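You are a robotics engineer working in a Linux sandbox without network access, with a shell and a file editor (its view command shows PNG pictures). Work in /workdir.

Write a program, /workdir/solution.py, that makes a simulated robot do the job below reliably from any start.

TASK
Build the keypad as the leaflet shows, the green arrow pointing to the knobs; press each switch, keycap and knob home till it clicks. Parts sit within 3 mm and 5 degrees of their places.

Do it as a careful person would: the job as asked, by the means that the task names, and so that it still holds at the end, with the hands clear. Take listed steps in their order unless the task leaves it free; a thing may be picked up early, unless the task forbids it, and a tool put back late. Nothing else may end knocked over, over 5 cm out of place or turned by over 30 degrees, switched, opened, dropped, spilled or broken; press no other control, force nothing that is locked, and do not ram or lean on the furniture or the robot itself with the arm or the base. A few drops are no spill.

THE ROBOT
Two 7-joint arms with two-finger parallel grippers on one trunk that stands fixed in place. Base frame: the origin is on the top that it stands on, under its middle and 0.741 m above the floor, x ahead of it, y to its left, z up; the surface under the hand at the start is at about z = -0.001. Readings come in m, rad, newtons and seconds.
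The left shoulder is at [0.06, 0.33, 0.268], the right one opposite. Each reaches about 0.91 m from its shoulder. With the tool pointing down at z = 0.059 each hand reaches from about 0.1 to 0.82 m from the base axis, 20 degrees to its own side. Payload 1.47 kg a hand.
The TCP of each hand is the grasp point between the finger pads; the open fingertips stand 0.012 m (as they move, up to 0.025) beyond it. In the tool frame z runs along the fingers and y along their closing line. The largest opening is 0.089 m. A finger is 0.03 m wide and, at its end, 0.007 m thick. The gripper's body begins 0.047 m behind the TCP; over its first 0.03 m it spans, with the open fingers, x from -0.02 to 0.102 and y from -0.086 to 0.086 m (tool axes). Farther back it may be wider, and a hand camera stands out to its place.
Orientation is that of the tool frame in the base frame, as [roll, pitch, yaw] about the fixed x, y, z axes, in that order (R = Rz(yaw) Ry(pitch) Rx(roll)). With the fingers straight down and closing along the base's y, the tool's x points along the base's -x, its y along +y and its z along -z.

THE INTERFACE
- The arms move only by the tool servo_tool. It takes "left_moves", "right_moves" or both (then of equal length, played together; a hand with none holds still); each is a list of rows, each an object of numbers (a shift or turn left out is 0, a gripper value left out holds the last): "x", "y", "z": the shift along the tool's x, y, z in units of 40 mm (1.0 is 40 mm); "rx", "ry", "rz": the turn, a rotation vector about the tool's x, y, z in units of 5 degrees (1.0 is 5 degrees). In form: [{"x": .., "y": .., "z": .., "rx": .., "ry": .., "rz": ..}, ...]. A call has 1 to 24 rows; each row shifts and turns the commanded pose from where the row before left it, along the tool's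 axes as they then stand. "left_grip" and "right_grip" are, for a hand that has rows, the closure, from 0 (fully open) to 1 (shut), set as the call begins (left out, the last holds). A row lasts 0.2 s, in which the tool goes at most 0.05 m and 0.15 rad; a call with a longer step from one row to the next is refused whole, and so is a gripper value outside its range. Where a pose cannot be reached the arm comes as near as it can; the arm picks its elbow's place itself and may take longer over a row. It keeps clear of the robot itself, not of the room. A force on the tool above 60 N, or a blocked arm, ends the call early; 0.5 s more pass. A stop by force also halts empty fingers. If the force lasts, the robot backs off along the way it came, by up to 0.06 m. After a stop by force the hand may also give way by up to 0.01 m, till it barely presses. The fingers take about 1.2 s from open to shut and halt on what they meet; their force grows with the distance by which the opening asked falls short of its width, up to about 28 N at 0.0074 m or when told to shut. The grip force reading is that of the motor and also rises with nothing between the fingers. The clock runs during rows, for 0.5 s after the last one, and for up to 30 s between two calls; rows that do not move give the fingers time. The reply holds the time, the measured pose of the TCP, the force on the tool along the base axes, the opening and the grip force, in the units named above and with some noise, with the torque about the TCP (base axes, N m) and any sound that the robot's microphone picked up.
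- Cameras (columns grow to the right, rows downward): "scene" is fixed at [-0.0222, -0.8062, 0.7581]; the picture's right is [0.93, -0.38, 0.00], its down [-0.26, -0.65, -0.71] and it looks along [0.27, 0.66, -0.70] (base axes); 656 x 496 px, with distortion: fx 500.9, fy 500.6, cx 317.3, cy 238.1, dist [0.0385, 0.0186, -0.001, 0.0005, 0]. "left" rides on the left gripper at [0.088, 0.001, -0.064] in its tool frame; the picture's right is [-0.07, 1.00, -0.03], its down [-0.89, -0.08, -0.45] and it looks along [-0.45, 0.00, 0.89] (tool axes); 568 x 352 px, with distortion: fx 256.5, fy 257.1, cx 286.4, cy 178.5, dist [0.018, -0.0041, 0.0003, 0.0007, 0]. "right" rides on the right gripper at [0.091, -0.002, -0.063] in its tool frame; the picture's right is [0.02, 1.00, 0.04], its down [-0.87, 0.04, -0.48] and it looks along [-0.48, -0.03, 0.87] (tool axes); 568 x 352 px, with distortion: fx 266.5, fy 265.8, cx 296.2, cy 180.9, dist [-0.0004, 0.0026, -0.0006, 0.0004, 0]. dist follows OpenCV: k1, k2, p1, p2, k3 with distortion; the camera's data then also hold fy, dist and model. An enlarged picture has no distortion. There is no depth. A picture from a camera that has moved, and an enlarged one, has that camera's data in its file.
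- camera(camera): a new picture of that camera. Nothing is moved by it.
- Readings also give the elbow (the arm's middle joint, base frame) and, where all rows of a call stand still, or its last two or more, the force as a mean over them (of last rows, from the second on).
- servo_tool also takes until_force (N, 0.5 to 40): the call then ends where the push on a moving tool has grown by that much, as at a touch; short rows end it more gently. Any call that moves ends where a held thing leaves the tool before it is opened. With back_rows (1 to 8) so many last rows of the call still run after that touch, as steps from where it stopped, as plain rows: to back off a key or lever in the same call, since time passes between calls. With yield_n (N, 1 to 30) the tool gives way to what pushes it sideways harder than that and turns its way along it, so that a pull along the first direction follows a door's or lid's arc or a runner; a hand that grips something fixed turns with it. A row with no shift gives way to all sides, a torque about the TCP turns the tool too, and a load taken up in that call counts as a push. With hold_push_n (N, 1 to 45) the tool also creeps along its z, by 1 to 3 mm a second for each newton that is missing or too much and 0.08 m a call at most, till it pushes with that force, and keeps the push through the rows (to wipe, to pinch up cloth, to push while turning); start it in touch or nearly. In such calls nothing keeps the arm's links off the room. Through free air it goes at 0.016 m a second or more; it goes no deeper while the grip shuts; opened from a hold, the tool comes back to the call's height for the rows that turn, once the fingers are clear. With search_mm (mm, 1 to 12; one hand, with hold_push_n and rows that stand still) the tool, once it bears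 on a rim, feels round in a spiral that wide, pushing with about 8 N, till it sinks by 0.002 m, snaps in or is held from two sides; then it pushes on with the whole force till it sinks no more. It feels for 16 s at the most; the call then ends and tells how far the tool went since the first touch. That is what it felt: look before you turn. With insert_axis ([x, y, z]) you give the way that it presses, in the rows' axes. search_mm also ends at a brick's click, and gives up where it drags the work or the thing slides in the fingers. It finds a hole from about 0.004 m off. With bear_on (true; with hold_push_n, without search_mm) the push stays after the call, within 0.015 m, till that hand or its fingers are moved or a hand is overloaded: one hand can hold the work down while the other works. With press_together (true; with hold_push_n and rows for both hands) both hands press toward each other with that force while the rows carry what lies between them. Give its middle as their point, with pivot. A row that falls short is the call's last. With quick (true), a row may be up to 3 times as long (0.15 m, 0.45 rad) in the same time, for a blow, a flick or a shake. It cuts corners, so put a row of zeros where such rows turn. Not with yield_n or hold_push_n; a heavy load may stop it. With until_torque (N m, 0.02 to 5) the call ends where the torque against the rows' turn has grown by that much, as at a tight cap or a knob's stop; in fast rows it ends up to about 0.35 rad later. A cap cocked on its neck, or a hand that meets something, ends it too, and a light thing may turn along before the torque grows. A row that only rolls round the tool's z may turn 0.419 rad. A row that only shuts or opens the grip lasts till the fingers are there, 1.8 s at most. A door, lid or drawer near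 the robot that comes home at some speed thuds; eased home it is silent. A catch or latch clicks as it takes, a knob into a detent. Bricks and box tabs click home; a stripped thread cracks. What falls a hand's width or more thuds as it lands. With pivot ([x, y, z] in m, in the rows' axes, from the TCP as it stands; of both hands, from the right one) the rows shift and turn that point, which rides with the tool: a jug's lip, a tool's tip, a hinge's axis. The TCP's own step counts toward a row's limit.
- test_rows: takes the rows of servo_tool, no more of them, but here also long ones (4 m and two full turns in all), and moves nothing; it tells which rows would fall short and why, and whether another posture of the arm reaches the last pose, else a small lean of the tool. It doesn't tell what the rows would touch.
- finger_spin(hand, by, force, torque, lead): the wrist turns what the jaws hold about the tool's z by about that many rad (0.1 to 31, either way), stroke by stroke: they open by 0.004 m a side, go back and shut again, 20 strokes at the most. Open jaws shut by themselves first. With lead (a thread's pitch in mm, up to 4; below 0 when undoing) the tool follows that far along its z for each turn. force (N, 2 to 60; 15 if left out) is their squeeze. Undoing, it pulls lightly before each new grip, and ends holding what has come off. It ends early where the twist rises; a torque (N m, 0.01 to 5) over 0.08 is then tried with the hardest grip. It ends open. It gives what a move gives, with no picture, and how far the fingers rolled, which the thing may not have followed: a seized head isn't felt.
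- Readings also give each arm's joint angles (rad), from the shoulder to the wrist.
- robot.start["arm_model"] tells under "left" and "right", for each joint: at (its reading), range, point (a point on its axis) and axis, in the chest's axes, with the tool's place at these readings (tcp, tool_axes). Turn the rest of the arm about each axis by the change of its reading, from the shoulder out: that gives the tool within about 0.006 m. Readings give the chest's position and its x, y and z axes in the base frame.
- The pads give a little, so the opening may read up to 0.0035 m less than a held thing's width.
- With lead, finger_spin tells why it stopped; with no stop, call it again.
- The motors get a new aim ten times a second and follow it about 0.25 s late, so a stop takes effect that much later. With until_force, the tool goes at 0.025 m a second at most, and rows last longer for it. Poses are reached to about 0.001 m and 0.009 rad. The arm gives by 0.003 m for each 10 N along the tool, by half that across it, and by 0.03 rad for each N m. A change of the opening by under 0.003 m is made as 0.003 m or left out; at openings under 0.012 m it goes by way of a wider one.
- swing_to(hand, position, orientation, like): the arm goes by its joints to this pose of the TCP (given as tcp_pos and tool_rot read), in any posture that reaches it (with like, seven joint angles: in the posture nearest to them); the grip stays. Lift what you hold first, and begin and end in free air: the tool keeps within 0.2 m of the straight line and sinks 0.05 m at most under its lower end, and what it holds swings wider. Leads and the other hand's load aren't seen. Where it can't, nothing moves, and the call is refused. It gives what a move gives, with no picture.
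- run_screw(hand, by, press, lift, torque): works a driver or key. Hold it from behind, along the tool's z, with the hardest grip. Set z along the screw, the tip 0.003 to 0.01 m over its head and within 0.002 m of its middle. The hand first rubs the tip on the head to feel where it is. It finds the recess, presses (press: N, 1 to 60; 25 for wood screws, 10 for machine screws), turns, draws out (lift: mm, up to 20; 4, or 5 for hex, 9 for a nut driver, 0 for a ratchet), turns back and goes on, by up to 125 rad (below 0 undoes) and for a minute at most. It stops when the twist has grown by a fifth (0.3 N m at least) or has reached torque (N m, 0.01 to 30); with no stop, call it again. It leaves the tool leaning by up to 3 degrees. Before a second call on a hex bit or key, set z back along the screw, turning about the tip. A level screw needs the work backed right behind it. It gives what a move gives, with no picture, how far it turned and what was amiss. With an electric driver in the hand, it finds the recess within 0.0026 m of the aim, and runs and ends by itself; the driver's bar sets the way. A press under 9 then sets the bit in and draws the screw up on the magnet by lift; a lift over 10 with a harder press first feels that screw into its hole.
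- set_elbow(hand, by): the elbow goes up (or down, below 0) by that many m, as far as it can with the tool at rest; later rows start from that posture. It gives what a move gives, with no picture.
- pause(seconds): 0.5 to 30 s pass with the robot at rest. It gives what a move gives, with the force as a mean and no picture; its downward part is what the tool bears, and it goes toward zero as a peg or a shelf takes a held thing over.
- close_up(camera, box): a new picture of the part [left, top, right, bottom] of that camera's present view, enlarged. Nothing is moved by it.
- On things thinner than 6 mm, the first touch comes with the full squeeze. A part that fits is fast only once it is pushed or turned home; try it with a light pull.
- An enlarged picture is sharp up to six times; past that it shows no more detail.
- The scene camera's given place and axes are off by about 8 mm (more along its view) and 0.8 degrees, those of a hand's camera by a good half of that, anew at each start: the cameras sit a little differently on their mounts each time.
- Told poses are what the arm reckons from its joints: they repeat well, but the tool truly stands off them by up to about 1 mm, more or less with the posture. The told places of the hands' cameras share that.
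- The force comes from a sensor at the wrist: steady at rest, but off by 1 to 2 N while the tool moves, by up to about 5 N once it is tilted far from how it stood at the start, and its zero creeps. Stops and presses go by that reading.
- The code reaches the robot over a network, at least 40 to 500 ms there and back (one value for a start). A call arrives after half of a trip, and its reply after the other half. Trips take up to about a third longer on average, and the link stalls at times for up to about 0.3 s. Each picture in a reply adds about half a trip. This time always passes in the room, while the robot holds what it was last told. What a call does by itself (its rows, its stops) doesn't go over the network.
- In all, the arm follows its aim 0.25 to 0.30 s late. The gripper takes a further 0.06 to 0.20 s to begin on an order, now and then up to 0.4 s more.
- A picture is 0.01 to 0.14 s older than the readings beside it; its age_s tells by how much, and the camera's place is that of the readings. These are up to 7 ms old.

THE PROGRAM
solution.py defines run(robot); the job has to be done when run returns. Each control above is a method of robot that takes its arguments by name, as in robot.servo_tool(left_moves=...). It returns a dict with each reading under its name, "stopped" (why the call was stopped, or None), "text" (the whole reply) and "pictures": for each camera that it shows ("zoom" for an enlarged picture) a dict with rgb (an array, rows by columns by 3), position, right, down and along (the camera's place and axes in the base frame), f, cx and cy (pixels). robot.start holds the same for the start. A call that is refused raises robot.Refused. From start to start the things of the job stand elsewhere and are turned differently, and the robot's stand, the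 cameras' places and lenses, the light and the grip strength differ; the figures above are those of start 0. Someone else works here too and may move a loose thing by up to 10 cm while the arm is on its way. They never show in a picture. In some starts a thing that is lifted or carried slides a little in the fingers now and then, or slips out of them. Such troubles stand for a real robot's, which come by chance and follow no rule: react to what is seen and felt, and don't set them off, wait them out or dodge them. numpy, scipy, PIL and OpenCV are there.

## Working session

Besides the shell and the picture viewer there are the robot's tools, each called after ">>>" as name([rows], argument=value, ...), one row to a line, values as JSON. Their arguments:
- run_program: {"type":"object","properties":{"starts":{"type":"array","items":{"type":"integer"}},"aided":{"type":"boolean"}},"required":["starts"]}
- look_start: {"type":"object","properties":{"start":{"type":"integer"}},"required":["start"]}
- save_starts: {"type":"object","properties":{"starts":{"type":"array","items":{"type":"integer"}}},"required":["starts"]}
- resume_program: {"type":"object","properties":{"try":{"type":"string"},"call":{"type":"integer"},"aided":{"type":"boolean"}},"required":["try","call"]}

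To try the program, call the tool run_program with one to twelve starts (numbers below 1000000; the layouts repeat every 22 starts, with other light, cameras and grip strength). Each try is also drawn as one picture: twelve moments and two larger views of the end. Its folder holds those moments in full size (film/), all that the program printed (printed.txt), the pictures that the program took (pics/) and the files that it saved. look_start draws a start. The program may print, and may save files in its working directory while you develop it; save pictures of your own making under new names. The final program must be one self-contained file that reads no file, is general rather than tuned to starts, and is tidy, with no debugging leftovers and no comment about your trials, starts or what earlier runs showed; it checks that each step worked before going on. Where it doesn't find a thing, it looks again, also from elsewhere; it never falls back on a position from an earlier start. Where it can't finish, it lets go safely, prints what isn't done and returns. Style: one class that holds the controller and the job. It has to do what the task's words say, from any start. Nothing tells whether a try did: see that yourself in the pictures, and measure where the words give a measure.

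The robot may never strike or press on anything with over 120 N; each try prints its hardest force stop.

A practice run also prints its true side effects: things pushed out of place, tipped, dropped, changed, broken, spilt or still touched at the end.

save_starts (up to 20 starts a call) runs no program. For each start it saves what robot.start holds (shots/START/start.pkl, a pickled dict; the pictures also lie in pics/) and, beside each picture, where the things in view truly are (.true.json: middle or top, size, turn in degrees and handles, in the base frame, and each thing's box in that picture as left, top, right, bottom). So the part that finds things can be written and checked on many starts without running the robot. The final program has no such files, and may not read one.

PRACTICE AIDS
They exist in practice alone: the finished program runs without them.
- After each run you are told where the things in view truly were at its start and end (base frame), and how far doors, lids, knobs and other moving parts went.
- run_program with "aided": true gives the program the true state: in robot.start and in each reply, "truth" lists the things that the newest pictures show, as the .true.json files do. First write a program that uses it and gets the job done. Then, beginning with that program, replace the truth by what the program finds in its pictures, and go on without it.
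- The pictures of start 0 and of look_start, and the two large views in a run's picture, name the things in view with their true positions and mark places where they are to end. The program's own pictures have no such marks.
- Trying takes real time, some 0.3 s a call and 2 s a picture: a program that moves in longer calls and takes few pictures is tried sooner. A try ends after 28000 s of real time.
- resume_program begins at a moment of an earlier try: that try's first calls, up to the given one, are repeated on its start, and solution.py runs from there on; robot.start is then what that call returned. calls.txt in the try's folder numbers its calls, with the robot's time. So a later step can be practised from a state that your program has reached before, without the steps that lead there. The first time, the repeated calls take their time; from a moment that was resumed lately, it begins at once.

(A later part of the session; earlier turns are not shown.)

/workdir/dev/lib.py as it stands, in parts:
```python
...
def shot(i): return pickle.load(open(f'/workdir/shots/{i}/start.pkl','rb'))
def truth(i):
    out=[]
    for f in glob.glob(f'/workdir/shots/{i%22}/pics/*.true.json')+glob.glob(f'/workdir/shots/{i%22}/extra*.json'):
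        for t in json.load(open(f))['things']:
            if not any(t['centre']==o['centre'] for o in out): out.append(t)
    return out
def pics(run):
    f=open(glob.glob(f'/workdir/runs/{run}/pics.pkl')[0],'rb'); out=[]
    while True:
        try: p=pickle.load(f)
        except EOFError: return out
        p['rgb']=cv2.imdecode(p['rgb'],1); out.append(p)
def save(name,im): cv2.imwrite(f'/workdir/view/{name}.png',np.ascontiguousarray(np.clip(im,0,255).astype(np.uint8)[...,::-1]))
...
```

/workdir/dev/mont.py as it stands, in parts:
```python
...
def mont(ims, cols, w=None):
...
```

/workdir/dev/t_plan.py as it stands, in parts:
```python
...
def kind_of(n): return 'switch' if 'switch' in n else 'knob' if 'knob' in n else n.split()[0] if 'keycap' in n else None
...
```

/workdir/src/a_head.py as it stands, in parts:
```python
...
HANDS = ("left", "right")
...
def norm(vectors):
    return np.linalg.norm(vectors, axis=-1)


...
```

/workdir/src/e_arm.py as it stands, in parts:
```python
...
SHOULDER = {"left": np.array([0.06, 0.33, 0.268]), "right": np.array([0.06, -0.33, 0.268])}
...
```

```bash
cd /workdir && cat dev/l.sh; dev/l.sh 020_start108 390 460 190
```

```text
#!/bin/bash
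# usage: l.sh run from_call to_call [width]
awk -v a=$2 -v b=$3 '{if($1+0>0)n=$1+0} n>=a&&n<=b' /workdir/runs/$1/log.txt | cut -d'|' -f1 | grep -v "^[0-9]* pic " | sed 's/ hand would fall short: row [0-9, ]*//; s/ (1 is at the shoulder)//' | cut -c1-${4:-140}
390 press/shift r t565 [557.8 85.7 22.6 17.3 -0.7] F -5.5 -4.3 9.9 g17.2 
  # push_home PRESS True r yellow t-1 0.7 0.5 7.8 > -0.3 0.4 2.1 push5  > -0.4 0.2 0.8
391 let_go/set_opening r t567 [557.8 85.6 22.6 17.3 -0.6] F 0.0 0.3 -0.1 g23.6 
392 let_go/rise r t569 [557.4 85.2 58.0 17.3 -0.6] F 0.3 0.2 -0.3 g23.6 
393 build/rise r t570 [557.5 84.7 65.4 17.3 -0.8] F 0.1 -0.3 0.2 g23.6 
STEP 4 blue n 393 cpu 66
395 fetch/travel r t572 [645.7 2.7 64.4 -3.6 0.1] F 0.1 0.1 -0.1 g23.6 
  # find_part blue [644.5 2.3 -7.4] yaw -3.9 like 0.96
  # find_part blue [651.9 1.8 1.9] yaw 174.0 tip 101 like 0.63
  # find_part blue [646.1 1.8 5.4] yaw -3.7 tip 180 like 0.62
397 pick/feel r t577 [643.9 2.9 4.3 -4.1 0.0] F 0.3 0.1 1.0 g23.2 TOUCH 
SETBACK fit the blue could not be taken where it was seen
398 build/rise r t578 [644.2 2.4 65.3 -4.0 0.0] F -0.1 0.2 0.2 g23.6 
STEP 4 blue n 398 cpu 67
SEEK {'blue': 1}
  # find_part blue [644.4 2.2 -7.4] yaw -3.8 like 0.98
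  # find_part blue [651.6 1.6 1.9] yaw 176.5 tip 101 like 0.58
  # find_part blue [645.9 1.5 5.4] yaw -3.6 tip 180 like 0.67
  # seek_parts PARTS missing {}
402 fetch/travel r t584 [644.2 2.6 64.1 -93.6 -0.3] F -0.2 -0.1 0.0 g23.6 
  # find_part blue [644.4 2.0 -7.4] yaw -3.9 like 0.97
  # find_part blue [644.0 -5.3 1.9] yaw 86.0 tip 101 like 0.58
  # find_part blue [644.7 0.3 5.4] yaw 85.8 tip 180 like 0.61
404 pick/feel r t588 [644.2 1.6 4.3 -93.9 -0.1] F 0.0 -0.1 0.7 g23.6 TOUCH 
SETBACK fit the blue could not be taken where it was seen
405 build/rise r t590 [644.6 2.2 65.2 -93.9 -0.1] F -0.3 0.1 -0.2 g23.6 
STEP 4 blue n 405 cpu 68
SEEK {'blue': 1}
  # find_part blue [644.6 2.3 -7.4] yaw -3.9 like 0.98
  # find_part blue [646.1 7.4 1.9] yaw -94.1 tip 101 like 0.54
  # find_part blue [644.8 0.6 5.4] yaw 86.2 tip 180 like 0.60
  # seek_parts PARTS missing {}
409 fetch/travel r t596 [636.1 -39.5 79.8 50.1 -0.2] F 0.2 -0.1 0.2 g23.6 
410 fetch/travel r t600 [644.5 2.0 63.2 175.9 0.0] F 0.3 0.0 0.0 g23.6 
  # find_part blue [644.7 1.7 -7.4] yaw 86.2 like 0.97
  # find_part blue [637.4 2.2 1.9] yaw -3.9 tip 101 like 0.65
  # find_part blue [643.0 1.6 5.4] yaw 86.2 tip 180 like 0.61
412 pick/feel r t604 [643.8 1.9 4.5 176.2 0.0] F 0.3 -0.1 0.9 g23.6 TOUCH 
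SETBACK fit the blue could not be taken where it was seen
413 build/rise r t606 [644.0 2.1 64.5 176.2 0.0] F 0.1 -0.3 -0.3 g23.6 
STEP 4 blue n 413 cpu 68
SEEK {'blue': 1}
  # find_part blue [644.7 2.0 -7.4] yaw 86.4 like 0.98
  # find_part blue [637.4 2.5 1.9] yaw -4.2 tip 101 like 0.57
  # find_part blue [643.0 2.6 5.4] yaw -3.7 tip 180 like 0.65
  # seek_parts PARTS missing {}
417 fetch/travel r t611 [645.2 2.4 64.7 86.6 0.0] F -0.2 -0.4 -0.3 g23.6 
  # find_part blue [644.4 1.7 -7.4] yaw 86.1 like 0.98
  # find_part blue [644.8 9.0 1.9] yaw -94.2 tip 101 like 0.65
  # find_part blue [644.2 3.4 5.4] yaw 86.0 tip 180 like 0.59
419 pick/feel r t616 [644.3 1.6 4.5 86.1 -0.4] F -0.1 0.0 0.3 g23.2 TOUCH 
SETBACK fit the blue could not be taken where it was seen
420 build/rise r t617 [643.7 1.0 64.2 86.1 -0.4] F -0.1 0.0 0.1 g23.6 
STEP 4 blue n 420 cpu 69
SEEK {'blue': 1}
  # find_part blue [644.5 1.8 -7.4] yaw -4.0 like 0.98
  # find_part blue [644.9 9.0 1.9] yaw -94.0 tip 101 like 0.59
  # find_part blue [645.1 3.4 5.4] yaw -3.5 tip 180 like 0.62
  # seek_parts PARTS missing {}
424 travel/make_room r t623 [319.0 -330.1 321.2 69.8 0.3] F 0.5 0.0 -0.1 g23.6 
426 fetch/travel l t628 [526.9 191.8 321.1 -153.4 4.6] F 0.0 -0.5 0.0 g23.6 left hand out of reach, approached as far as the arm can: row 10 (row 10: joint 7 at its end; short by 0.012 m and
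SETBACK move the left hand was short of its aim
STEP 4 blue n 426 cpu 70
428 fetch/travel l t629 [526.6 191.9 321.3 -152.8 4.6] F 0.1 -0.5 0.0 g23.6 left hand out of reach, approached as far as the arm can: row 1 (row 1: joint 7 at its end; short by 0.005 m and 0
SETBACK move the left hand was short of its aim
STEP 4 blue n 428 cpu 70
430 fetch/travel l t633 [554.2 184.3 279.7 105.8 5.3] F 0.0 -0.4 0.0 g23.6 
431 fetch/travel l t636 [643.5 2.3 63.1 85.7 0.1] F 0.0 -0.5 0.0 g23.6 
432 fetch/travel l t639 [644.0 2.5 63.8 85.9 0.2] F 0.0 -0.3 0.2 g23.6 ELBOW 0.177 [0.241, 0.095, 0.245] [0.261, 0.168, 0.4163] 
  # find_part blue [645.3 1.7 -7.4] yaw 86.2 like 0.97
  # find_part blue [645.8 9.1 1.9] yaw -94.4 tip 101 like 0.74
  # find_part blue [644.8 3.3 5.4] yaw 85.7 tip 180 like 0.54
434 pick/feel l t643 [645.2 1.5 5.4 85.9 0.1] F -0.4 -0.4 1.0 g23.2 TOUCH 
SETBACK fit the blue could not be taken where it was seen
435 build/rise l t644 [645.5 1.4 64.8 85.8 0.1] F 0.1 -0.6 -0.1 g23.6 
STEP 4 blue n 435 cpu 71
SEEK {'blue': 1}
  # find_part blue [645.5 1.8 -7.4] yaw 86.0 like 0.99
  # find_part blue [646.1 9.2 1.9] yaw -94.0 tip 101 like 0.70
  # find_part blue [645.8 3.4 5.4] yaw -3.9 tip 180 like 0.53
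  # seek_parts PARTS missing {}
439 fetch/travel l t650 [645.0 1.6 64.0 -3.9 0.2] F 0.5 -0.6 0.2 g23.6 
  # find_part blue [645.0 2.8 -7.4] yaw 86.3 like 0.97
  # find_part blue [652.4 2.3 1.9] yaw 176.1 tip 101 like 0.70
  # find_part blue [646.7 3.1 5.4] yaw 85.9 tip 180 like 0.60
441 pick/feel l t654 [645.2 2.2 5.5 -3.8 -0.1] F -0.2 -0.5 0.5 g23.6 TOUCH 
SETBACK fit the blue could not be taken where it was seen
442 build/rise l t655 [645.3 3.4 64.5 -3.8 -0.2] F 0.0 -0.4 0.2 g23.6 
STEP 4 blue n 442 cpu 72
SEEK {'blue': 1}
  # find_part blue [645.0 3.0 -7.4] yaw 86.2 like 0.98
  # find_part blue [652.4 2.4 1.9] yaw 176.3 tip 101 like 0.69
  # find_part blue [646.7 3.7 5.4] yaw 86.4 tip 180 like 0.61
  # seek_parts PARTS missing {}
446 fetch/travel l t659 [653.8 2.2 69.8 -3.6 19.9] F 0.0 -0.4 0.0 g23.6 
447 fetch/travel l t660 [654.2 1.8 69.5 -3.6 19.9] F 0.1 -0.4 0.1 g23.6 ELBOW 0.018 [0.1969, 0.1409, 0.4531] [0.2189, 0.1759, 0.467] 
  # find_part blue [645.3 3.4 -7.4] yaw -3.7 like 0.97
  # find_part blue [652.5 2.9 1.9] yaw 176.3 tip 101 like 0.73
  # find_part blue [646.9 3.7 5.4] yaw 86.1 tip 180 like 0.59
449 pick/feel l t665 [654.3 3.4 4.0 -3.6 19.9] F -0.2 -0.6 0.5 g23.2 TOUCH 
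SETBACK fit the blue could not be taken where it was seen
450 build/rise l t666 [654.1 3.3 69.1 -3.6 19.8] F -0.1 -0.3 0.2 g23.6 
STEP 4 blue n 450 cpu 73
SEEK {'blue': 1}
  # find_part blue [645.4 3.4 -7.4] yaw -3.9 like 0.97
  # find_part blue [652.6 2.8 1.9] yaw 176.1 tip 101 like 0.75
  # find_part blue [647.0 3.1 5.4] yaw -4.0 tip 180 like 0.62
  # seek_parts PARTS missing {}
454 fetch/travel l t670 [646.2 3.2 64.7 18.7 0.3] F 0.0 -0.6 0.1 g23.6 
  # find_part blue [644.7 2.5 -7.4] yaw 86.2 like 0.98
  # find_part blue [639.4 3.5 1.9] yaw -3.7 tip 101 like 0.54
  # find_part blue [646.5 4.0 5.4] yaw -3.6 tip 180 like 0.69
456 pick/feel l t674 [645.1 3.2 -5.7 18.7 0.3] F 0.1 -0.6 0.5 g23.6 
457 pick/set_opening l t676 [645.1 3.3 -5.6 18.7 0.3] F 0.0 -0.4 0.6 g22.0 
458 pick/set_opening l t677 [645.1 3.3 -5.6 18.7 0.3] F 0.2 -0.3 0.5 g27.2 
SETBACK fit the blue could not be taken where it was seen
459 work/withdraw l t679 [645.4 3.3 172.9 18.7 0.2] F -0.2 -0.3 0.3 g27.2 
460 work/withdraw r t680 [319.3 -329.9 321.3 69.9 0.2] F 0.4 0.3 -0.1 g23.6 
GAVE UP
```

```bash
cd /workdir && cat > /tmp/v.py <<'E'
exec(open('dev/lib.py').read())
P={p['n']:p for p in pics('020_start108')}
ims=[cv2.resize(P[n]['rgb'],None,fx=.8,fy=.8) for n in (396,403,411,418,455,203) if n in P]
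print([i.shape for i in ims])
save('a',mont(ims,3))
E
cat dev/mont.py; python /tmp/v.py; dev/l.sh 020_start108 198 212 150; cat src/d_find.py
```

```text
import cv2, numpy as np, sys
def mont(ims, cols, w=None):
    if w: ims=[cv2.resize(i,(w,int(i.shape[0]*w/i.shape[1])),interpolation=cv2.INTER_AREA) for i in ims]
    H=max(i.shape[0] for i in ims); W=max(i.shape[1] for i in ims)
    rows=(len(ims)+cols-1)//cols
    out=np.zeros((rows*H,cols*W,3),np.uint8)
    for k,i in enumerate(ims):
        if i.ndim==2: i=np.dstack([i]*3)
        r,c=divmod(k,cols); out[r*H:r*H+i.shape[0],c*W:c*W+i.shape[1]]=i
    return out
if __name__=='__main__':
    out,cols,w=sys.argv[1],int(sys.argv[2]),int(sys.argv[3])
    ims=[]
    for f in sys.argv[4:]:
        i=cv2.imread(f)
        if w: i=cv2.resize(i,(w,int(i.shape[0]*w/i.shape[1])),interpolation=cv2.INTER_AREA)
        cv2.putText(i,f[-28:],(2,12),0,0.4,(0,255,255),1); ims.append(i)
    cv2.imwrite(out,mont(ims,cols))
[(281, 454, 3), (281, 454, 3), (281, 454, 3), (281, 454, 3), (281, 454, 3)]
198 let_go/rise l t285 [511.8 26.3 61.1 -162.3 -0.1] F 0.0 -0.4 0.1 g18.4 
STEP 3 switch n 198 cpu 53
200 fetch/travel l t289 [732.0 313.6 65.4 -149.3 -0.1] F -0.1 0.0 0.2 g21.6 
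  # find_part switch [730.5 314.4 -7.4] yaw 30.7 like 0.94
  # find_part switch [727.1 312.9 1.4] yaw 24.3 tip 103 like 0.55
  # find_part switch [723.3 309.9 -1.5] yaw 32.4 tip 78 like 0.33
  # find_part switch [727.6 312.5 5.8] yaw 30.6 tip 139 like 0.71
202 pick/feel l t294 [730.4 313.4 0.9 -149.4 -0.1] F -0.1 0.0 0.6 g21.6 
203 pick/set_opening l t295 [730.3 313.6 0.9 -149.4 -0.1] F -0.3 -0.2 0.5 g0.0 
204 pick/set_opening l t297 [730.3 313.5 0.9 -149.4 -0.1] F -0.1 -0.2 0.6 g20.8 
SETBACK fit the switch could not be taken where it was seen
205 build/rise l t299 [730.6 313.9 64.4 -149.4 -0.1] F -0.2 -0.1 0.0 g20.8 
STEP 3 switch n 205 cpu 54
SEEK {'switch': 1}
  # find_part switch [664.7 327.7 -7.4] yaw 29.9 like 0.87
  # seek_parts PARTS missing {}
209 fetch/travel l t302 [664.0 327.4 64.8 -150.1 0.2] F -0.2 0.0 0.6 g20.8 
  # find_part switch [664.3 327.3 -7.4] yaw 29.9 like 0.95
  # find_part switch [660.8 325.8 1.4] yaw 26.3 tip 103 like 0.48
  # find_part switch [675.8 334.0 -1.5] yaw -150.2 tip 78 like 0.38
  # find_part switch [661.3 325.6 5.8] yaw 29.9 tip 139 like 0.72
211 pick/feel l t307 [664.3 327.3 0.7 -150.1 0.2] F -0.3 -0.3 0.1 g20.8 
212 pick/set_opening l t309 [664.4 327.3 0.8 -150.1 0.2] F -0.1 -0.4 0.3 g12.8 


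# ---------------------------------------------------------------- finding the parts and the case

# How high over the plate the foot of a part is once it has clicked home.
SEATED = {"hole": 0.0, "shaft": 0.0, "switch": -6.1 * MM, "knob": 1.6 * MM, **dict.fromkeys(COLOURS, 5 * MM)}
# By how many degrees a part that has fallen over may lie tipped.
TIPS = {"switch": (103, 78, 139), "knob": (90, 180), **dict.fromkeys(COLOURS, (101, 180))}
GLARE = 0.7


def symmetry(kind, tip=0):
    """The smallest turn about the vertical after which a part looks the same."""
    if tip % 180 or kind == "green" and not tip:
        return 2 * np.pi
    return np.radians(15) if kind == "knob" else np.pi / 2


def top_of(part):
    return in_room(part, UP * part.shape.corners[:, 2].max())


def middle_of(part):
    return (part.place + top_of(part)) / 2


def foot_of(part):
    """The point under a part's middle on the level on which it rests."""
    return lifted(middle_of(part), in_room(part, part.shape.corners)[:, 2].min())


def resting(kind, foot, yaw, tip, scale):
    """A part that stands on a spot, or lies there tipped by so many degrees toward its yaw."""
    part = body(kind, foot, turn("z", yaw) @ turn("y", np.radians(tip)), scale)
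    part.tip = tip
    if tip and kind != "switch":
        part.shape = SHAPES["fallen knob" if kind == "knob" else "fallen cap"]
    return moved(part, foot - foot_of(part))


def seated(case, seat, kind):
    return body(kind, in_room(case, lifted(SEATS[seat], SEATED[kind])), case.axes, case.scale)


def assembly(case, stacks):
    """The plate and what shows of each seat's stack of parts."""
    return [case] + [seated(case, seat, kind) for seat, stack in enumerate(stacks) for kind in stack[1:] or stack]


def case_shift(before, after):
    return norm(in_room(after, lifted(SEATS, 0)) - in_room(before, lifted(SEATS, 0))).max()


def colour_at(view, points):
    return np.median(sample(cv2.blur(view.rgb, (3, 3)), project(view, points)[None])[0], axis=0)


def likeness(view, part, leeway):
    """How well the picture bears out this part, by its outline, its mark and its colour: near 1 if it is there.

    The colour may be off by the leeway, as it is under glare.
    """
    match = match_edges(view, [part], 0.5 * MM, 0.6 * MM)
    if len(match.points) < 40:
        return 0.0
    on_mark = norm(on_body(part, match.points)[:, :2]) < 5.5 * MM
    shares = [support(match)[group].mean() for group in (on_mark, ~on_mark) if group.sum() > 5]
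    spot, height, tint = TINTS[part.kind]
    colour = colour_at(view, in_room(part, lifted(SQUARE * spot, height) * MM)) + 1
    off_colour = 0.0 if part.tip and part.kind == "switch" else norm(colour / colour.max() - tint)
    return (min(shares) + np.mean(shares)) / 2 - max(off_colour - leeway, 0)


def likeliest(things):
    return max(things, key=lambda thing: thing.likeness)


def find_part(view, kind, foot, scale, span, leeway=0.3, tip=0):
    """The best match for a part of this kind that rests near a spot, with its likeness."""
    yaws = np.arange(0, symmetry(kind, tip) - 0.01, np.pi / 24)
    part = search(view, [[resting(kind, foot, yaw, tip, scale)] for yaw in yaws], span, 0.6 * MM, masked=True)[0][1][0]
    found = [refine([view], [moved(part, spin=turn("z", flip), about=middle_of(part))], windows=(1.2, 0.8, 0.5, 0.3))[0][0]
             for flip in ((0, np.pi) if tip % 180 else (0,))]
    for part in found:
        part.likeness = likeness(view, part, leeway)
    return likeliest(found)


def identify(view, kinds, foot, scale, span, leeway=0.3):
    """The best match near a spot for a part of one of these kinds. It is taken to lie only if that fits clearly better."""
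    found = sorted((find_part(view, kind, foot, scale, span, leeway) for kind in kinds), key=lambda part: -part.likeness)
    found += [find_part(view, part.kind, foot, scale, span, leeway, tip) for part in found[:2] for tip in TIPS[part.kind]]
    return max(found, key=lambda part: part.likeness - (0.1 if part.tip else 0.0))


def find_held(view, part, axes):
    """The part between the fingers, with its likeness. It may have slid and turned on their pads."""
    freedom = np.vstack([np.hstack([axes.T * [[2 * MM], [0.5 * MM], [2 * MM]], np.zeros((3, 3))]),
                         np.hstack([np.zeros((3, 3)), axes.T * [[0.01], [0.05], [0.01]]])])
    corners = in_room(part, part.shape.corners)

    def fitted(guess):
        (found,), _ = refine([view], guess, freedom, (1.2, 0.8, 0.5, 0.3))
        found.likeness = likeness(view, found, GLARE) - 15 * norm(in_room(found, part.shape.corners) - corners).mean()
        return found

    best = fitted([part])
    for pitch in np.radians([0, -10, 10, -20, 20, -32, 32]):
        if best.likeness > 0.72:
            break
        spin = Rotation.from_rotvec(pitch * axes[:, 1]).as_matrix()
        guesses = [[moved(part, -sunk * MM * UP, spin, middle_of(part))] for sunk in (0, 3, 6, -3)]
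        best = likeliest([best, fitted(search(view, guesses, 9 * MM, 0.5 * MM)[0][1])])
    return best


def small_things(view, z):
    """Places on the level z where the view shows something small with edges all round, the clearest first."""
    plan, points, shown = plan_of(view, on_level(view, view.centre, z), 0.36, 1.5 * MM)
    gx, gy = (cv2.Scharr(plan, -1, *order, scale=1 / 16) for order in ((1, 0), (0, 1)))
    power = (gx * gx + gy * gy).sum(2) + 0.25 ** 2
    xx, xy, yy = (cv2.GaussianBlur(shown * product.sum(2) / power, (0, 0), 6) for product in (gx * gx, gx * gy, gy * gy))
    roundness = (xx + yy) / 2 - np.hypot((xx - yy) / 2, xy)
    peaks = (roundness > 0.03) & (roundness == cv2.dilate(roundness, np.ones((15, 15), np.uint8)))
    return points[peaks][np.argsort(-roundness[peaks])]


def is_bare(view, places):
    """For each of these places on the table, whether the view shows no edge within a hand's room of it."""
    middle = places.mean(0)
    plan, points, shown = plan_of(view, middle, abs(places - middle).max() + 0.035, 1.5 * MM)
    covered = covered_cells(view, points)
    edges = (norm(edge_field(plan)) > 0.55) & (cv2.dilate(covered, np.ones((9, 9))) == 0)
    clutter = cv2.blur(np.float32(edges + 0.02 * (covered | ~shown)), (39, 39))
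    return sample(clutter, (places - points[0, 0])[None, :, :2] / (1.5 * MM))[0] < 0.01


def case_likeness(match):
    """How well the picture bears out the plate's rim and, above all, the seats."""
    rim, seats = support(match)[match.owner == 0], support(match)[match.owner > 0]
    return 0.3 * rim.sum() / (len(rim) + 3) + 0.7 * seats.sum() / (len(seats) + 3)


def fit_case(view, case, stacks, span, rough):
    """The case near a guess, with its likeness. A rough fit allows for a camera that is not yet calibrated."""
    guesses = [assembly(body("plate", case.place, turn("z", yaw) @ case.axes, scale), stacks)
               for yaw in np.radians([0, -1, 1, -2, 2])
               for scale in case.scale * (1.03 ** np.arange(-6, 7) if rough else np.ones(1))]
    found = search(view, guesses, span, MM)[0][1][0]
    place = view.position + (found.place - view.position) * case.scale / found.scale
    freedom = np.diag([5 * MM, 5 * MM, 5 * MM, 0.015, 0.015, 0.1] if rough else [5 * MM, 5 * MM, MM, 0.003, 0.003, 0.1])
    things, (match,) = refine([view], assembly(body("plate", place, found.axes, case.scale), stacks), freedom,
                              (1.5, 1.0, 0.6, 0.5), 1.2 * MM)
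    return Item(**vars(things[0]), likeness=case_likeness(match), seen=len(set(match.owner)) - 1)


def find_case(view, z, scale, stacks, rough):
    """The best match for the case anywhere in the view."""
    middle = on_level(view, view.centre, z)
    guesses = [assembly(body("plate", middle, turn("z", yaw), scale), [["hole"]] * len(SOCKETS))
               for yaw in np.radians(np.arange(0, 360, 4))]
    return max((fit_case(view, moved(things[0], spin=turn("z", flip)), stacks, 6 * MM, rough)
                for _, things in search(view, guesses, 0.3, 3 * MM, count=2) for flip in (0, np.pi)),
               key=lambda case: case.likeness * min(case.seen, 5))


def fit_mount(sightings, plate_height=None, scale=None):
    """How a hand's camera sits on its mount, from pairs of (the case as one view showed it, its edges there).

    Returns the mount, the case, and the largest shift that a single view needed to agree with the others.
    """
    first = sightings[0][0]

    def case_of(x):
        return body("plate", first.place + x[6:9], turn("z", yaw_of(first) + x[9]), first.scale + x[10])

    def errors(x):
        case, jitters = case_of(x), x[11:].reshape(-1, 6)
        terms = [match.strength / 0.3 * misses(match, in_room(case, on_body(seen, match.points)),
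                                               remounted(match.view.told, x[:6] + jitter))
                 for (seen, match), jitter in zip(sightings, jitters)]
        height = 0.0 if plate_height is None else (case.place[2] - plate_height) / (0.1 * MM)
        size = (case.scale - 0.96) / 0.04 if scale is None else (case.scale - scale) / 0.0002
        return np.concatenate([*terms, *(jitters / np.repeat([0.15 * MM, 0.0005], 3)),
                               x[:6] / np.repeat([5 * MM, 0.01], 3), [height, size]])

    x = least_squares(errors, np.zeros(11 + 6 * len(sightings)), x_scale=MM).x
    return x[:6], case_of(x), norm(x[11:].reshape(-1, 6)[:, :3]).max()
```

View /workdir/view/a.png

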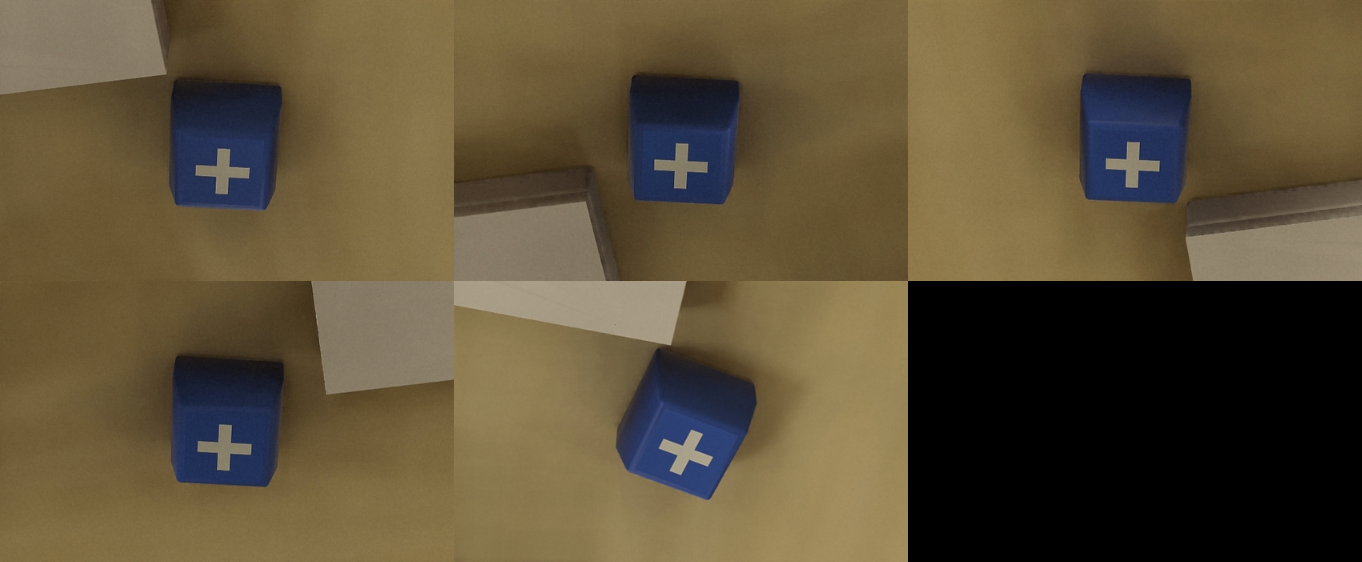

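```bash
cd /workdir && grep -h "out of reach, approached" runs/0[12]*/log.txt | grep '| q' | sed -E 's/^([0-9]+) [a-z_\/]+ ([lr]) t[0-9]+ (\[[^]]*\]).*can: row [0-9, ]*\((.*); short by ([0-9.]+) m and ([0-9.]+) rad(.*)\| q/\2 \3 \4 \5 \6/; s/ \(1 is at the shoulder\)//; s/the arm would meet //' | uniq | cut -c1-200 | tail -60
```

```text
519 mv run/travel l t 735.4 [116.1, -209.7, 73.9, 46.1, 0.0] F [0.3, 0.0, -1.9] gap 0.024 left hand out of reach, approached as far as the arm can: row 11 (row 11: the robot's body; short by 0.008 m a
1 mv <module>/run r t 2.8 [379.0, -246.3, 155.3, -103.9, 0.0] F [0.1, -0.4, -0.2] gap 0.0888 right hand out of reach, approached as far as the arm can: row 10 (row 10: joint 2, 7 at its end; short by 
l [290.1 -127.4 64.4 -61.4 1.6] row 4: joint 1 at its end 0.008 0.07 [3.061, -1.241, -1.59, 1.983, -1.297, 1.407, 0.808]
l [399.7 103.6 47.3 -3.6 54.9] row 7: the robot's body 0.004 0.0 [-0.703, -1.306, 1.728, 2.913, -0.606, -0.569, 2.028]
369 travel/make_room l t532 [427.3 429.0 161.7 15.1 0.1] F -0.7 -0.2 0.4 g21.6 ELBOW 0.072 [0.2342, 0.2391, 0.4919] [0.1989, 0.3001, 0.5301] left hand out of reach, approached as far as the arm can: r
464 travel/make_room l t663 [439.9 330.1 161.4 0.0 0.0] F -0.4 0.0 0.5 g21.6 ELBOW 0.049 [0.192, 0.2301, 0.5149] [0.1821, 0.31, 0.539] left hand out of reach, approached as far as the arm can: row 1 |
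r [132.8 -259.4 70.7 90.3 -12.2] row 2: the robot's body 0.003 0.105 [1.756, -1.726, -0.895, 3.163, -0.853, 1.923, 0.208]
l [145.7 -271.4 35.6 -1.1 -24.7] row 9: the robot's body 0.005 0.0 [1.272, 0.775, 0.003, 1.435, 0.452, 1.122, 1.019]
284 fetch/travel l t400 [289.4 2.3 71.7 -73.3 0.0] F 0.1 0.4 -0.6 g20.9 ELBOW 0.109 [0.0469, 0.096, 0.4519] [0.1119, 0.1572, 0.5049] left hand out of reach, approached as far as the arm can: row 1 hea
299 fetch/travel l t420 [294.8 8.9 77.8 -87.7 -25.0] F -0.3 0.1 -0.5 g20.9 ELBOW 0.118 [0.1171, 0.079, 0.417] [0.1401, 0.0932, 0.4291] left hand out of reach, approached as far as the arm can: row 1 h
l [132.3 -144.9 73.8 -60.4 -6.9] row 4: the other arm 0.012 0.087 [0.81, 0.358, 0.632, 2.039, -0.208, 0.934, 0.503]
l [86.9 -215.2 80.1 74.3 -19.5] row 2: the other arm 0.011 0.087 [-0.969, -0.316, 2.473, 2.21, 0.723, 0.447, 2.238]
l [526.9 191.8 321.1 -153.4 4.6] row 10: joint 7 at its end 0.012 0.105 [-2.098, -1.398, 0.815, 1.461, 1.431, 2.412, 3.063]
l [526.6 191.9 321.3 -152.8 4.6] row 1: joint 7 at its end 0.005 0.122 [-2.136, -1.435, 0.764, 1.459, 1.485, 2.464, 3.065]
l [382.4 38.1 265.1 -167.6 6.8] row 12: joint 7 at its end 0.006 0.087 [-1.682, -1.712, 0.656, 1.789, 1.501, 2.611, 3.058]
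l [122.7 -260.5 60.3 44.5 -15.1] row 3: the other arm 0.011 0.0 [1.452, 0.483, -0.056, 1.873, 0.393, 0.668, 1.888]
l [122.7 -260.4 60.0 44.5 -15.1] row 1: the other arm 0.012 0.0 [1.452, 0.483, -0.054, 1.873, 0.393, 0.668, 1.888]
l [122.7 -260.4 60.0 44.5 -15.1] row 1: the other arm 0.039 0.0 [1.452, 0.483, -0.054, 1.873, 0.393, 0.668, 1.888]
r [219.3 1.9 65.3 -160.9 1.6] row 11: the robot's body 0.003 0.14 [-0.443, -1.162, 1.436, 2.459, 1.201, 1.365, 3.063]
r [219.4 1.9 65.7 -160.9 1.6] row 1: the robot's body 0.026 0.14 [-0.443, -1.161, 1.435, 2.459, 1.199, 1.365, 3.063]
l [359.6 14.9 66.7 85.6 2.4] row 8: joint 7 at its end 0.004 0.052 [-0.449, 1.747, 1.847, 2.194, -1.55, 1.937, -3.063]
14 sight_case/travel l t36 [190.7 53.6 69.3 146.5 0.1] F -0.1 0.3 0.3 g0.0 ELBOW 0.171 [-0.1931, 0.23, 0.389] [-0.1271, 0.28, 0.4939] left hand out of reach, approached as far as the arm can: row 1 | 
l [190.3 59.9 95.9 172.2 1.3] row 4: the robot's body 0.006 0.087 [-0.473, -1.88, 1.157, 2.621, 1.36, 2.065, 3.065]
21 sight_case/travel l t44 [184.0 54.1 70.0 145.1 0.2] F 0.1 -0.3 0.5 g0.0 ELBOW 0.288 [-0.208, 0.2, 0.2718] [-0.118, 0.294, 0.5038] left hand out of reach, approached as far as the arm can: row 1 | q
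l [179.0 58.9 76.0 168.8 0.2] row 4: joint 2, 7 at its end 0.004 0.14 [-0.41, -2.019, 1.204, 2.669, 1.463, 2.136, 3.061]
27 sight_case/travel l t52 [183.3 54.1 70.2 145.3 0.1] F 0.2 0.4 0.5 g0.0 ELBOW 0.317 [-0.2041, 0.194, 0.242] [-0.116, 0.296, 0.5052] left hand out of reach, approached as far as the arm can: row 1 | 
l [178.9 60.9 81.4 169.5 0.1] row 4: joint 2, 7 at its end 0.004 0.105 [-0.421, -2.019, 1.18, 2.67, 1.442, 2.145, 3.063]
33 sight_case/travel l t59 [183.5 53.6 70.9 144.9 0.0] F 0.4 0.4 0.2 g0.0 ELBOW 0.316 [-0.204, 0.1941, 0.2439] [-0.117, 0.296, 0.505] left hand out of reach, approached as far as the arm can: row 1 | 
l [179.4 56.0 79.2 168.2 -0.3] row 4: joint 2, 7 at its end 0.003 0.122 [-0.414, -2.023, 1.192, 2.656, 1.454, 2.135, 3.06]
r [232.1 25.2 122.7 -63.1 0.2] row 11: joint 7 at its end 0.005 0.105 [-0.101, 1.934, 2.101, 2.295, -1.51, 2.203, -3.067]
```

```bash
cd /workdir && python -c "
exec(open('dev/lib.py').read())
m=shot(0)['arm_model']
print(m.keys()); print(json.dumps(m['right'])[:1500])"; grep -h " test " runs/020*/log.txt | grep -v "fall short" | cut -c1-400 | sed -E 's/^[0-9]+ test [a-z_\/]+ //' | sort | uniq -c | sort -rn | head -5
```

```text
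dict_keys(['left', 'right'])
{"at": [-1.16797, -0.19234, 0.78138, 1.84935, 0.13614, 1.43082, 2.72655], "range": [[-3.05433, 3.05433], [-2.02458, 2.05949], [-3.05433, 3.05433], [-0.05236, 3.15905], [-3.05433, 3.05433], [-1.65806, 3.10669], [-3.05433, 3.05433]], "point": [[0.06, -0.33, 0.0], [0.06, -0.33, 0.0], [0.0381, -0.2785, 0.2876], [0.0864, -0.2977, 0.2948], [0.4108, -0.4291, 0.323], [0.4108, -0.4291, 0.323], [0.4803, -0.4598, 0.226]], "axis": [[0.0, 0.0, 1.0], [0.92, 0.392, 0.0], [-0.0749, 0.1758, 0.9816], [0.3822, 0.9142, -0.1346], [0.9061, -0.3993, -0.1395], [0.4032, 0.9151, -0.0001], [-0.0001, -0.0001, -1.0]], "slides": [false, false, false, false, false, false, false], "tcp": [0.4803, -0.4598, 0.0762], "tool_axes": [[-1.0, 0.0001, 0.0001], [0.0001, 1.0, -0.0001], [-0.0001, -0.0001, -1.0]]}
      8 every row is in reach
```

```bash
cd /workdir && f(){ dev/l.sh $1 $2 $3 400 | sed -E 's/ \(row [0-9]+: / /; s/the arm would meet //; s/; short by.*rad; / /; s/no clear posture reaches the last pose from here/NONE/; s/it does with the tool turned by//; s/ rad about the base axes//; s/another posture of the arm reaches the last pose/OTHERPOSTURE/; s/^[0-9]+ test [a-z_\/]+ //' | uniq | cut -c1-130; }; f 020_start35 536 616; echo; f 020_start46 372 392; echo; f 020_start29 244 281
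```

```text
right(row 2: the other arm NONE)
539 travel/make_room r t643 [427.3 38.3 325.7 115.0 -0.2] F -0.1 0.0 -0.1 g22.4 
left(row 3: the robot's body NONE)
left(row 4: the robot's body NONE)
  # travel FAILED left 136.2 -387.9 3.8 72.5 -20.0
544 travel/make_room r t646 [424.3 -120.5 325.0 100.3 0.0] F 0.1 0.1 -0.1 g22.4 
left(row 3: the robot's body NONE)
  # travel FAILED left 129.6 -379.6 3.8 5.0 -20.0
right(row 3: the other arm NONE;  [0.017, 0.262, 0.0])
right(row 2: the other arm NONE;  [0.017, 0.262, 0.0])
right(row 4: the other arm NONE;  [0.017, 0.262, 0.0])
right(row 2: the other arm NONE;  [0.14, 0.227, 0.0])
right(row 3: the other arm NONE;  [0.14, 0.227, 0.0])
right(row 2: the other arm NONE;  [0.14, 0.227, 0.0])
right(row 3: the other arm NONE;  [0.052, 0.262, 0.0])
right(row 5: the other arm NONE;  [-0.07, 0.262, 0.0])
right(row 4: the other arm NONE;  [-0.07, 0.262, 0.0])
right(row 6: the other arm NONE;  [-0.07, 0.262, 0.0])
right(row 2: the other arm NONE)
564 travel/make_room r t652 [428.0 38.6 325.0 114.7 0.3] F -0.2 0.2 0.1 g22.4 
left(row 4: the robot's body NONE)
left(row 3: the robot's body NONE)
  # travel FAILED left 136.2 -387.9 3.8 -107.5 20.0
569 travel/make_room r t655 [424.2 -120.2 326.2 100.1 -0.2] F -0.1 0.1 0.1 g22.4 
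left(row 4: the robot's body NONE)
  # travel FAILED left 129.0 -384.0 8.3 -152.5 40.0
right(row 4: the other arm NONE)
right(row 3: the other arm NONE)
right(row 4: the other arm NONE)
577 travel/make_room r t658 [424.2 -120.1 325.5 100.1 -0.2] F -0.1 0.1 0.0 g22.4 
left(row 4: the robot's body NONE)
left(row 5: the robot's body NONE)
left(row 4: the robot's body NONE)
  # travel FAILED left 131.8 -387.5 8.3 -130.0 40.0
582 travel/make_room l t662 [378.9 244.5 94.4 -15.2 0.1] F 0.3 0.0 0.4 g0.0 
right(row 6: the robot's body NONE)
right(row 7: the robot's body NONE)
  # travel FAILED right 128.3 -375.4 8.3 162.5 40.0
right(row 7: the robot's body NONE)
right(row 6: the robot's body NONE)
right(row 7: the robot's body NONE)
  # travel FAILED right 127.8 -379.8 8.3 -175.0 40.0
left(row 5: the other arm NONE)
left(row 6: the robot's body NONE)
left(row 3: the other arm NONE)
  # travel FAILED left 129.6 -379.6 3.8 -175.0 20.0
DRAG knob [139.0 -378.8 -4.6] yaw 5.0
593 travel/make_room r t666 [356.6 -33.2 326.0 115.1 0.0] F -0.2 0.2 -0.1 g22.4 
left(row 4: the other arm NONE)
left(row 6: the robot's body NONE)
  # travel FAILED left 161.2 -403.7 15.2 67.5 -15.0
598 travel/make_room r t668 [356.3 -33.4 325.1 115.0 0.0] F -0.1 0.2 -0.1 g22.4 
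left(row 4: the robot's body NONE)
left(row 5: the robot's body NONE)
  # travel FAILED left 161.2 -403.7 15.2 -112.5 15.0
  # travel FAILED left 137.1 -412.1 15.2 22.5 -15.0
  # travel FAILED left 137.1 -412.1 15.2 -157.5 15.0
603 travel/make_room r t671 [424.1 -119.6 325.9 99.8 0.1] F -0.1 0.1 -0.2 g22.4 
left(row 4: the other arm NONE;  [-0.471, 0.209, 0.087])
left(row 5: the other arm NONE;  [-0.471, 0.209, 0.087])
  # travel FAILED left 153.4 -372.9 15.2 22.5 -15.0
608 travel/make_room r t676 [356.8 -33.2 324.7 -24.9 0.1] F -0.3 0.1 0.0 g22.4 
left(row 5: the robot's body NONE)
left(row 4: the other arm NONE)
left(row 5: the other arm NONE)
  # travel FAILED left 153.4 -372.9 15.2 -157.5 15.0
  # travel FAILED left 122.0 -419.9 15.2 67.5 -15.0
  # travel FAILED left 122.0 -419.9 15.2 -112.5 15.0
  # travel FAILED left 154.5 -378.8 15.2 0.0 -15.0
613 travel/make_room r t679 [428.5 37.6 325.8 -25.4 -0.1] F -0.2 0.3 0.2 g22.4 
left(row 6: the robot's body NONE)
left(row 5: the other arm NONE)
  # travel FAILED left 145.0 -364.5 15.2 67.5 -15.0
SETBACK drag_clear a part is out of reach
STEP 8 knob n 616 cpu 74

372 pick/feel r t528 [410.9 143.8 5.7 -54.0 0.0] F -0.7 0.4 0.1 g21.8 
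373 pick/set_opening r t530 [410.9 143.8 5.6 -54.0 0.0] F -0.8 0.3 0.1 g13.3 
374 pick/rise r t532 [410.1 144.0 70.1 -54.0 0.0] F -0.7 0.4 0.0 g13.3 
376 insert/travel r t535 [167.7 51.6 68.9 -10.1 -0.1] F -0.5 0.1 0.0 g13.3 
  # find_held switch d[-1.1 -0.0 1.2] r[0.3 1.3 -0.1] like 0.87
  # fit_case plate [180.3 72.2 21.1] yaw -10.0 like 0.70 seen 9
379 line_up/feel r t538 [166.2 51.0 32.4 -10.1 -0.1] F -0.7 0.3 0.1 g13.3 
  # find_held switch d[-0.4 0.3 0.6] r[0.1 1.4 -0.3] like 0.87
  # fit_case plate [180.0 72.2 21.1] yaw -10.0 like 0.75 seen 9
382 settle/shift r t540 [167.3 51.7 32.4 -10.1 -0.1] F -0.4 0.2 -0.1 g13.3 
383 settle/shift r t541 [167.2 51.7 32.5 -10.1 -0.1] F -0.4 0.1 0.0 g13.3 
384 settle/shift r t542 [166.6 50.1 32.6 -10.1 -0.1] F -0.5 0.4 0.2 g13.3 
385 push_home/shift r t544 [166.6 50.9 24.6 -10.1 -0.1] F -0.6 0.4 0.6 g13.3 TOUCH 
386 press/shift r t545 [166.6 50.9 24.4 -10.1 0.0] F -0.6 0.3 6.1 g13.3 
387 press/shift r t547 [166.5 50.8 23.4 -10.1 0.3] F -1.9 -0.3 11.1 g13.3 heard: snap 
388 press/shift r t548 [166.5 50.8 23.4 -10.1 0.1] F -1.7 1.8 2.4 g13.3 
  # push_home PRESS True r switch t0 -0.2 -0.9 8.7 > -0.3 -0.1 0.7 push3  > -0.3 -0.2 -0.5
389 let_go/set_opening r t549 [166.6 50.3 21.9 -10.1 0.1] F -0.4 0.3 -0.1 g19.1 
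390 let_go/rise r t551 [165.9 50.1 70.3 -10.1 0.1] F -0.5 0.6 -0.1 g19.1 
STEP 6 switch n 390 cpu 109
DRAG switch [248.8 519.1 -2.6] yaw 20.7
SETBACK drag_clear a part is out of reach
STEP 6 switch n 390 cpu 109
DRAG switch [248.8 519.1 -2.6] yaw 20.7
SETBACK drag_clear a part is out of reach
STEP 6 switch n 390 cpu 109
DRAG switch [248.8 519.1 -2.6] yaw 20.7
SETBACK drag_clear a part is out of reach
STEP 6 switch n 390 cpu 110
DRAG switch [248.8 519.1 -2.6] yaw 20.7
SETBACK drag_clear a part is out of reach
STEP 6 switch n 390 cpu 110
DRAG switch [248.8 519.1 -2.6] yaw 20.7
SETBACK drag_clear a part is out of reach
STEP 6 switch n 390 cpu 110
DRAG switch [248.8 519.1 -2.6] yaw 20.7
SETBACK drag_clear a part is out of reach
STEP 6 switch n 390 cpu 110
DRAG switch [248.8 519.1 -2.6] yaw 20.7
SETBACK drag_clear a part is out of reach
STEP 6 switch n 390 cpu 110
DRAG switch [248.8 519.1 -2.6] yaw 20.7
SETBACK drag_clear a part is out of reach
STEP 6 switch n 390 cpu 111
DRAG switch [248.8 519.1 -2.6] yaw 20.7
SETBACK drag_clear a part is out of reach
STEP 6 switch n 390 cpu 111
DRAG switch [248.8 519.1 -2.6] yaw 20.7
SETBACK drag_clear a part is out of reach
391 work/withdraw l t554 [310.8 396.7 327.6 84.8 0.1] F 0.1 0.2 0.7 g0.0 
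392 work/withdraw r t556 [166.8 49.9 177.6 -10.1 0.1] F -0.7 0.2 0.0 g19.1 
GAVE UP

244 settle/shift r t321 [109.3 29.6 29.6 115.0 0.0] F 0.4 0.0 0.1 g13.5 
245 push_home/shift r t323 [110.0 29.2 24.3 115.0 0.0] F 0.3 0.0 0.5 g13.5 TOUCH 
246 insert/push_home r t325 [109.9 28.4 20.5 115.0 0.0] F 0.5 0.8 0.9 g13.5 went: [-0.0003, -0.0007, -0.0036] heard: snap SANK 
247 push_home/shift r t326 [109.9 28.4 20.5 115.0 0.0] F 0.3 0.5 0.4 g13.5 
  # push_home PRESS True r switch t0 0.2 0.3 8.8 > -1.2 0.3 -0.3
248 let_go/set_opening r t328 [109.9 28.4 20.4 115.0 0.0] F 0.0 0.3 0.2 g19.5 
249 let_go/rise r t329 [110.0 28.5 67.5 115.0 0.1] F -0.1 0.1 0.1 g19.5 
STEP 6 switch n 249 cpu 57
right(row 6: the robot's body NONE)
right(row 5: the robot's body NONE)
right(row 4: the robot's body NONE)
  # travel FAILED right 132.7 378.0 8.2 -59.3 -20.0
right(row 4: the other arm NONE)
right(row 3: the robot's body NONE)
right(row 3: the other arm NONE)
  # travel FAILED right 132.7 378.0 8.2 120.7 20.0
right(row 5: the robot's body NONE)
right(row 4: the robot's body NONE)
  # travel FAILED right 130.0 375.5 8.2 -36.8 -20.0
right(row 3: the robot's body NONE)
right(row 4: the robot's body NONE)
right(row 1: the other arm NONE)
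  # travel FAILED right 130.0 375.5 8.2 143.2 20.0
right(row 3: the robot's body NONE)
right(row 4: the robot's body NONE)
  # travel FAILED right 128.5 376.6 12.7 143.2 40.0
  # travel FAILED left 127.9 364.1 12.7 -149.3 40.0
right(row 3: the robot's body NONE)
right(row 3: the other arm NONE)
  # travel FAILED right 131.8 379.6 12.7 120.7 40.0
269 travel/make_room r t336 [311.3 -262.7 94.3 85.3 0.1] F 0.6 0.2 0.2 g19.5 
left(row 5: the robot's body NONE)
left(row 6: the robot's body NONE)
  # travel FAILED left 128.5 376.6 12.7 143.2 40.0
left(row 6: the robot's body NONE)
  # travel FAILED left 126.4 368.2 12.7 -171.8 40.0
left(row 8: the robot's body NONE)
  # travel FAILED left 130.8 360.8 12.7 -126.8 40.0
DRAG switch [137.6 369.8 -5.4] yaw 30.7
right(row 5: the other arm OTHERPOSTURE)
right(row 5: the robot's body OTHERPOSTURE)
  # travel FAILED right 153.1 369.8 15.0 0.0 -15.0
  # travel FAILED right 123.1 399.8 15.0 0.0 -15.0
right(row 4: the other arm NONE)
right(row 5: the robot's body NONE)
right(row 6: the other arm NONE)
  # travel FAILED right 123.1 339.8 15.0 0.0 -15.0
  # travel FAILED right 93.1 369.8 15.0 0.0 -15.0
SETBACK drag_clear a part is out of reach
STEP 6 switch n 280 cpu 60
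right(row 6: the robot's body NONE)
```

```bash
cd /workdir && cat > /tmp/v.py <<'E'
__name__='x'; exec(open('dev/t_plan.py').read())
for i in range(22):
    o=[]
    for t in truth(i):
        if kind_of(t['name']):
            c=np.array(t['centre']); d=min(norm((c-SHOULDER[h])[:2]) for h in HANDS)
            if d<.14 or norm(c[:2])<.11: o.append('%s(%.3f,%.3f)y%d d%.0f/%.0f'%(kind_of(t['name']),c[0],c[1],t.get('turn_deg',t.get('yaw')),d*1000,norm(c[:2])*1000))
    print(i,sum(bool(kind_of(t['name'])) for t in truth(i)),*o)
for i in (20,108,130):
    T=json.load(open(glob.glob(f'shots/{i}/pics/*scene.true.json')[0]))['things']
    print(i,[(t['name'][:5],np.round(t['centre'][:2],3).tolist(),round(t.get('turn_deg',t.get('yaw',0)))) for t in T[:6]])
E
python /tmp/v.py; ls runs/020_start35 runs/020_start35/film | head -30 | tr '\n' ' '
```

```text
0 15
1 15
2 15
3 15 switch(0.195,0.313)y-6 d136/369
4 15 switch(0.183,0.268)y176 d138/325
5 15 switch(0.138,0.251)y170 d111/286
6 15
7 15 switch(0.096,0.205)y32 d130/226 switch(0.138,0.369)y121 d87/394
8 15 switch(0.182,0.264)y-76 d139/321
9 15 knob(0.181,-0.299)y-64 d125/350
10 15 switch(0.111,0.206)y101 d134/234 black(0.094,-0.209)y42 d126/229 switch(0.186,0.382)y-112 d136/425
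11 15
12 15 knob(0.072,-0.220)y-139 d111/231
13 15 white(0.112,-0.210)y47 d131/238
14 15 white(0.132,-0.249)y-90 d108/282
15 15 switch(0.070,0.233)y-90 d98/243 switch(0.031,0.093)y176 d239/98 knob(0.066,-0.060)y179 d270/89
16 15
17 15 black(0.158,-0.344)y-80 d99/379
18 14 switch(0.183,0.309)y112 d125/359 switch(0.122,0.206)y-92 d139/239
19 15 purple(0.094,-0.215)y18 d120/235
20 15
21 15
20 [('keypa', [0.509, 0.046], -162), ('key s', [0.638, -0.075], -10), ('black', [0.218, -0.116], -53), ('key s', [0.711, 0.23], -34), ('green', [0.377, 0.062], -143), ('key s', [0.609, -0.029], -133)]
108 [('keypa', [0.509, 0.046], -162), ('key s', [0.638, -0.075], -10), ('black', [0.218, -0.116], -53), ('key s', [0.711, 0.23], -34), ('green', [0.377, 0.062], -143), ('key s', [0.609, -0.029], -133)]
130 [('keypa', [0.509, 0.046], -162), ('key s', [0.638, -0.075], -10), ('black', [0.218, -0.116], -53), ('key s', [0.711, 0.23], -34), ('green', [0.377, 0.062], -143), ('key s', [0.609, -0.029], -133)]
runs/020_start35: calls.txt film film.png log.txt pics pics.pkl printed.txt solution.py state_1034.pkl state_1103.pkl state_1166.pkl state_122.pkl state_143.pkl state_164.pkl state_186.pkl state_208.pkl state_231.pkl state_261.pkl state_280.pkl state_299.pkl state_337.pkl state_365.pkl state_387.pkl state_408.pkl state_432.pkl state_472.pkl state_51.pkl state_616.pkl state_691.pkl 
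```

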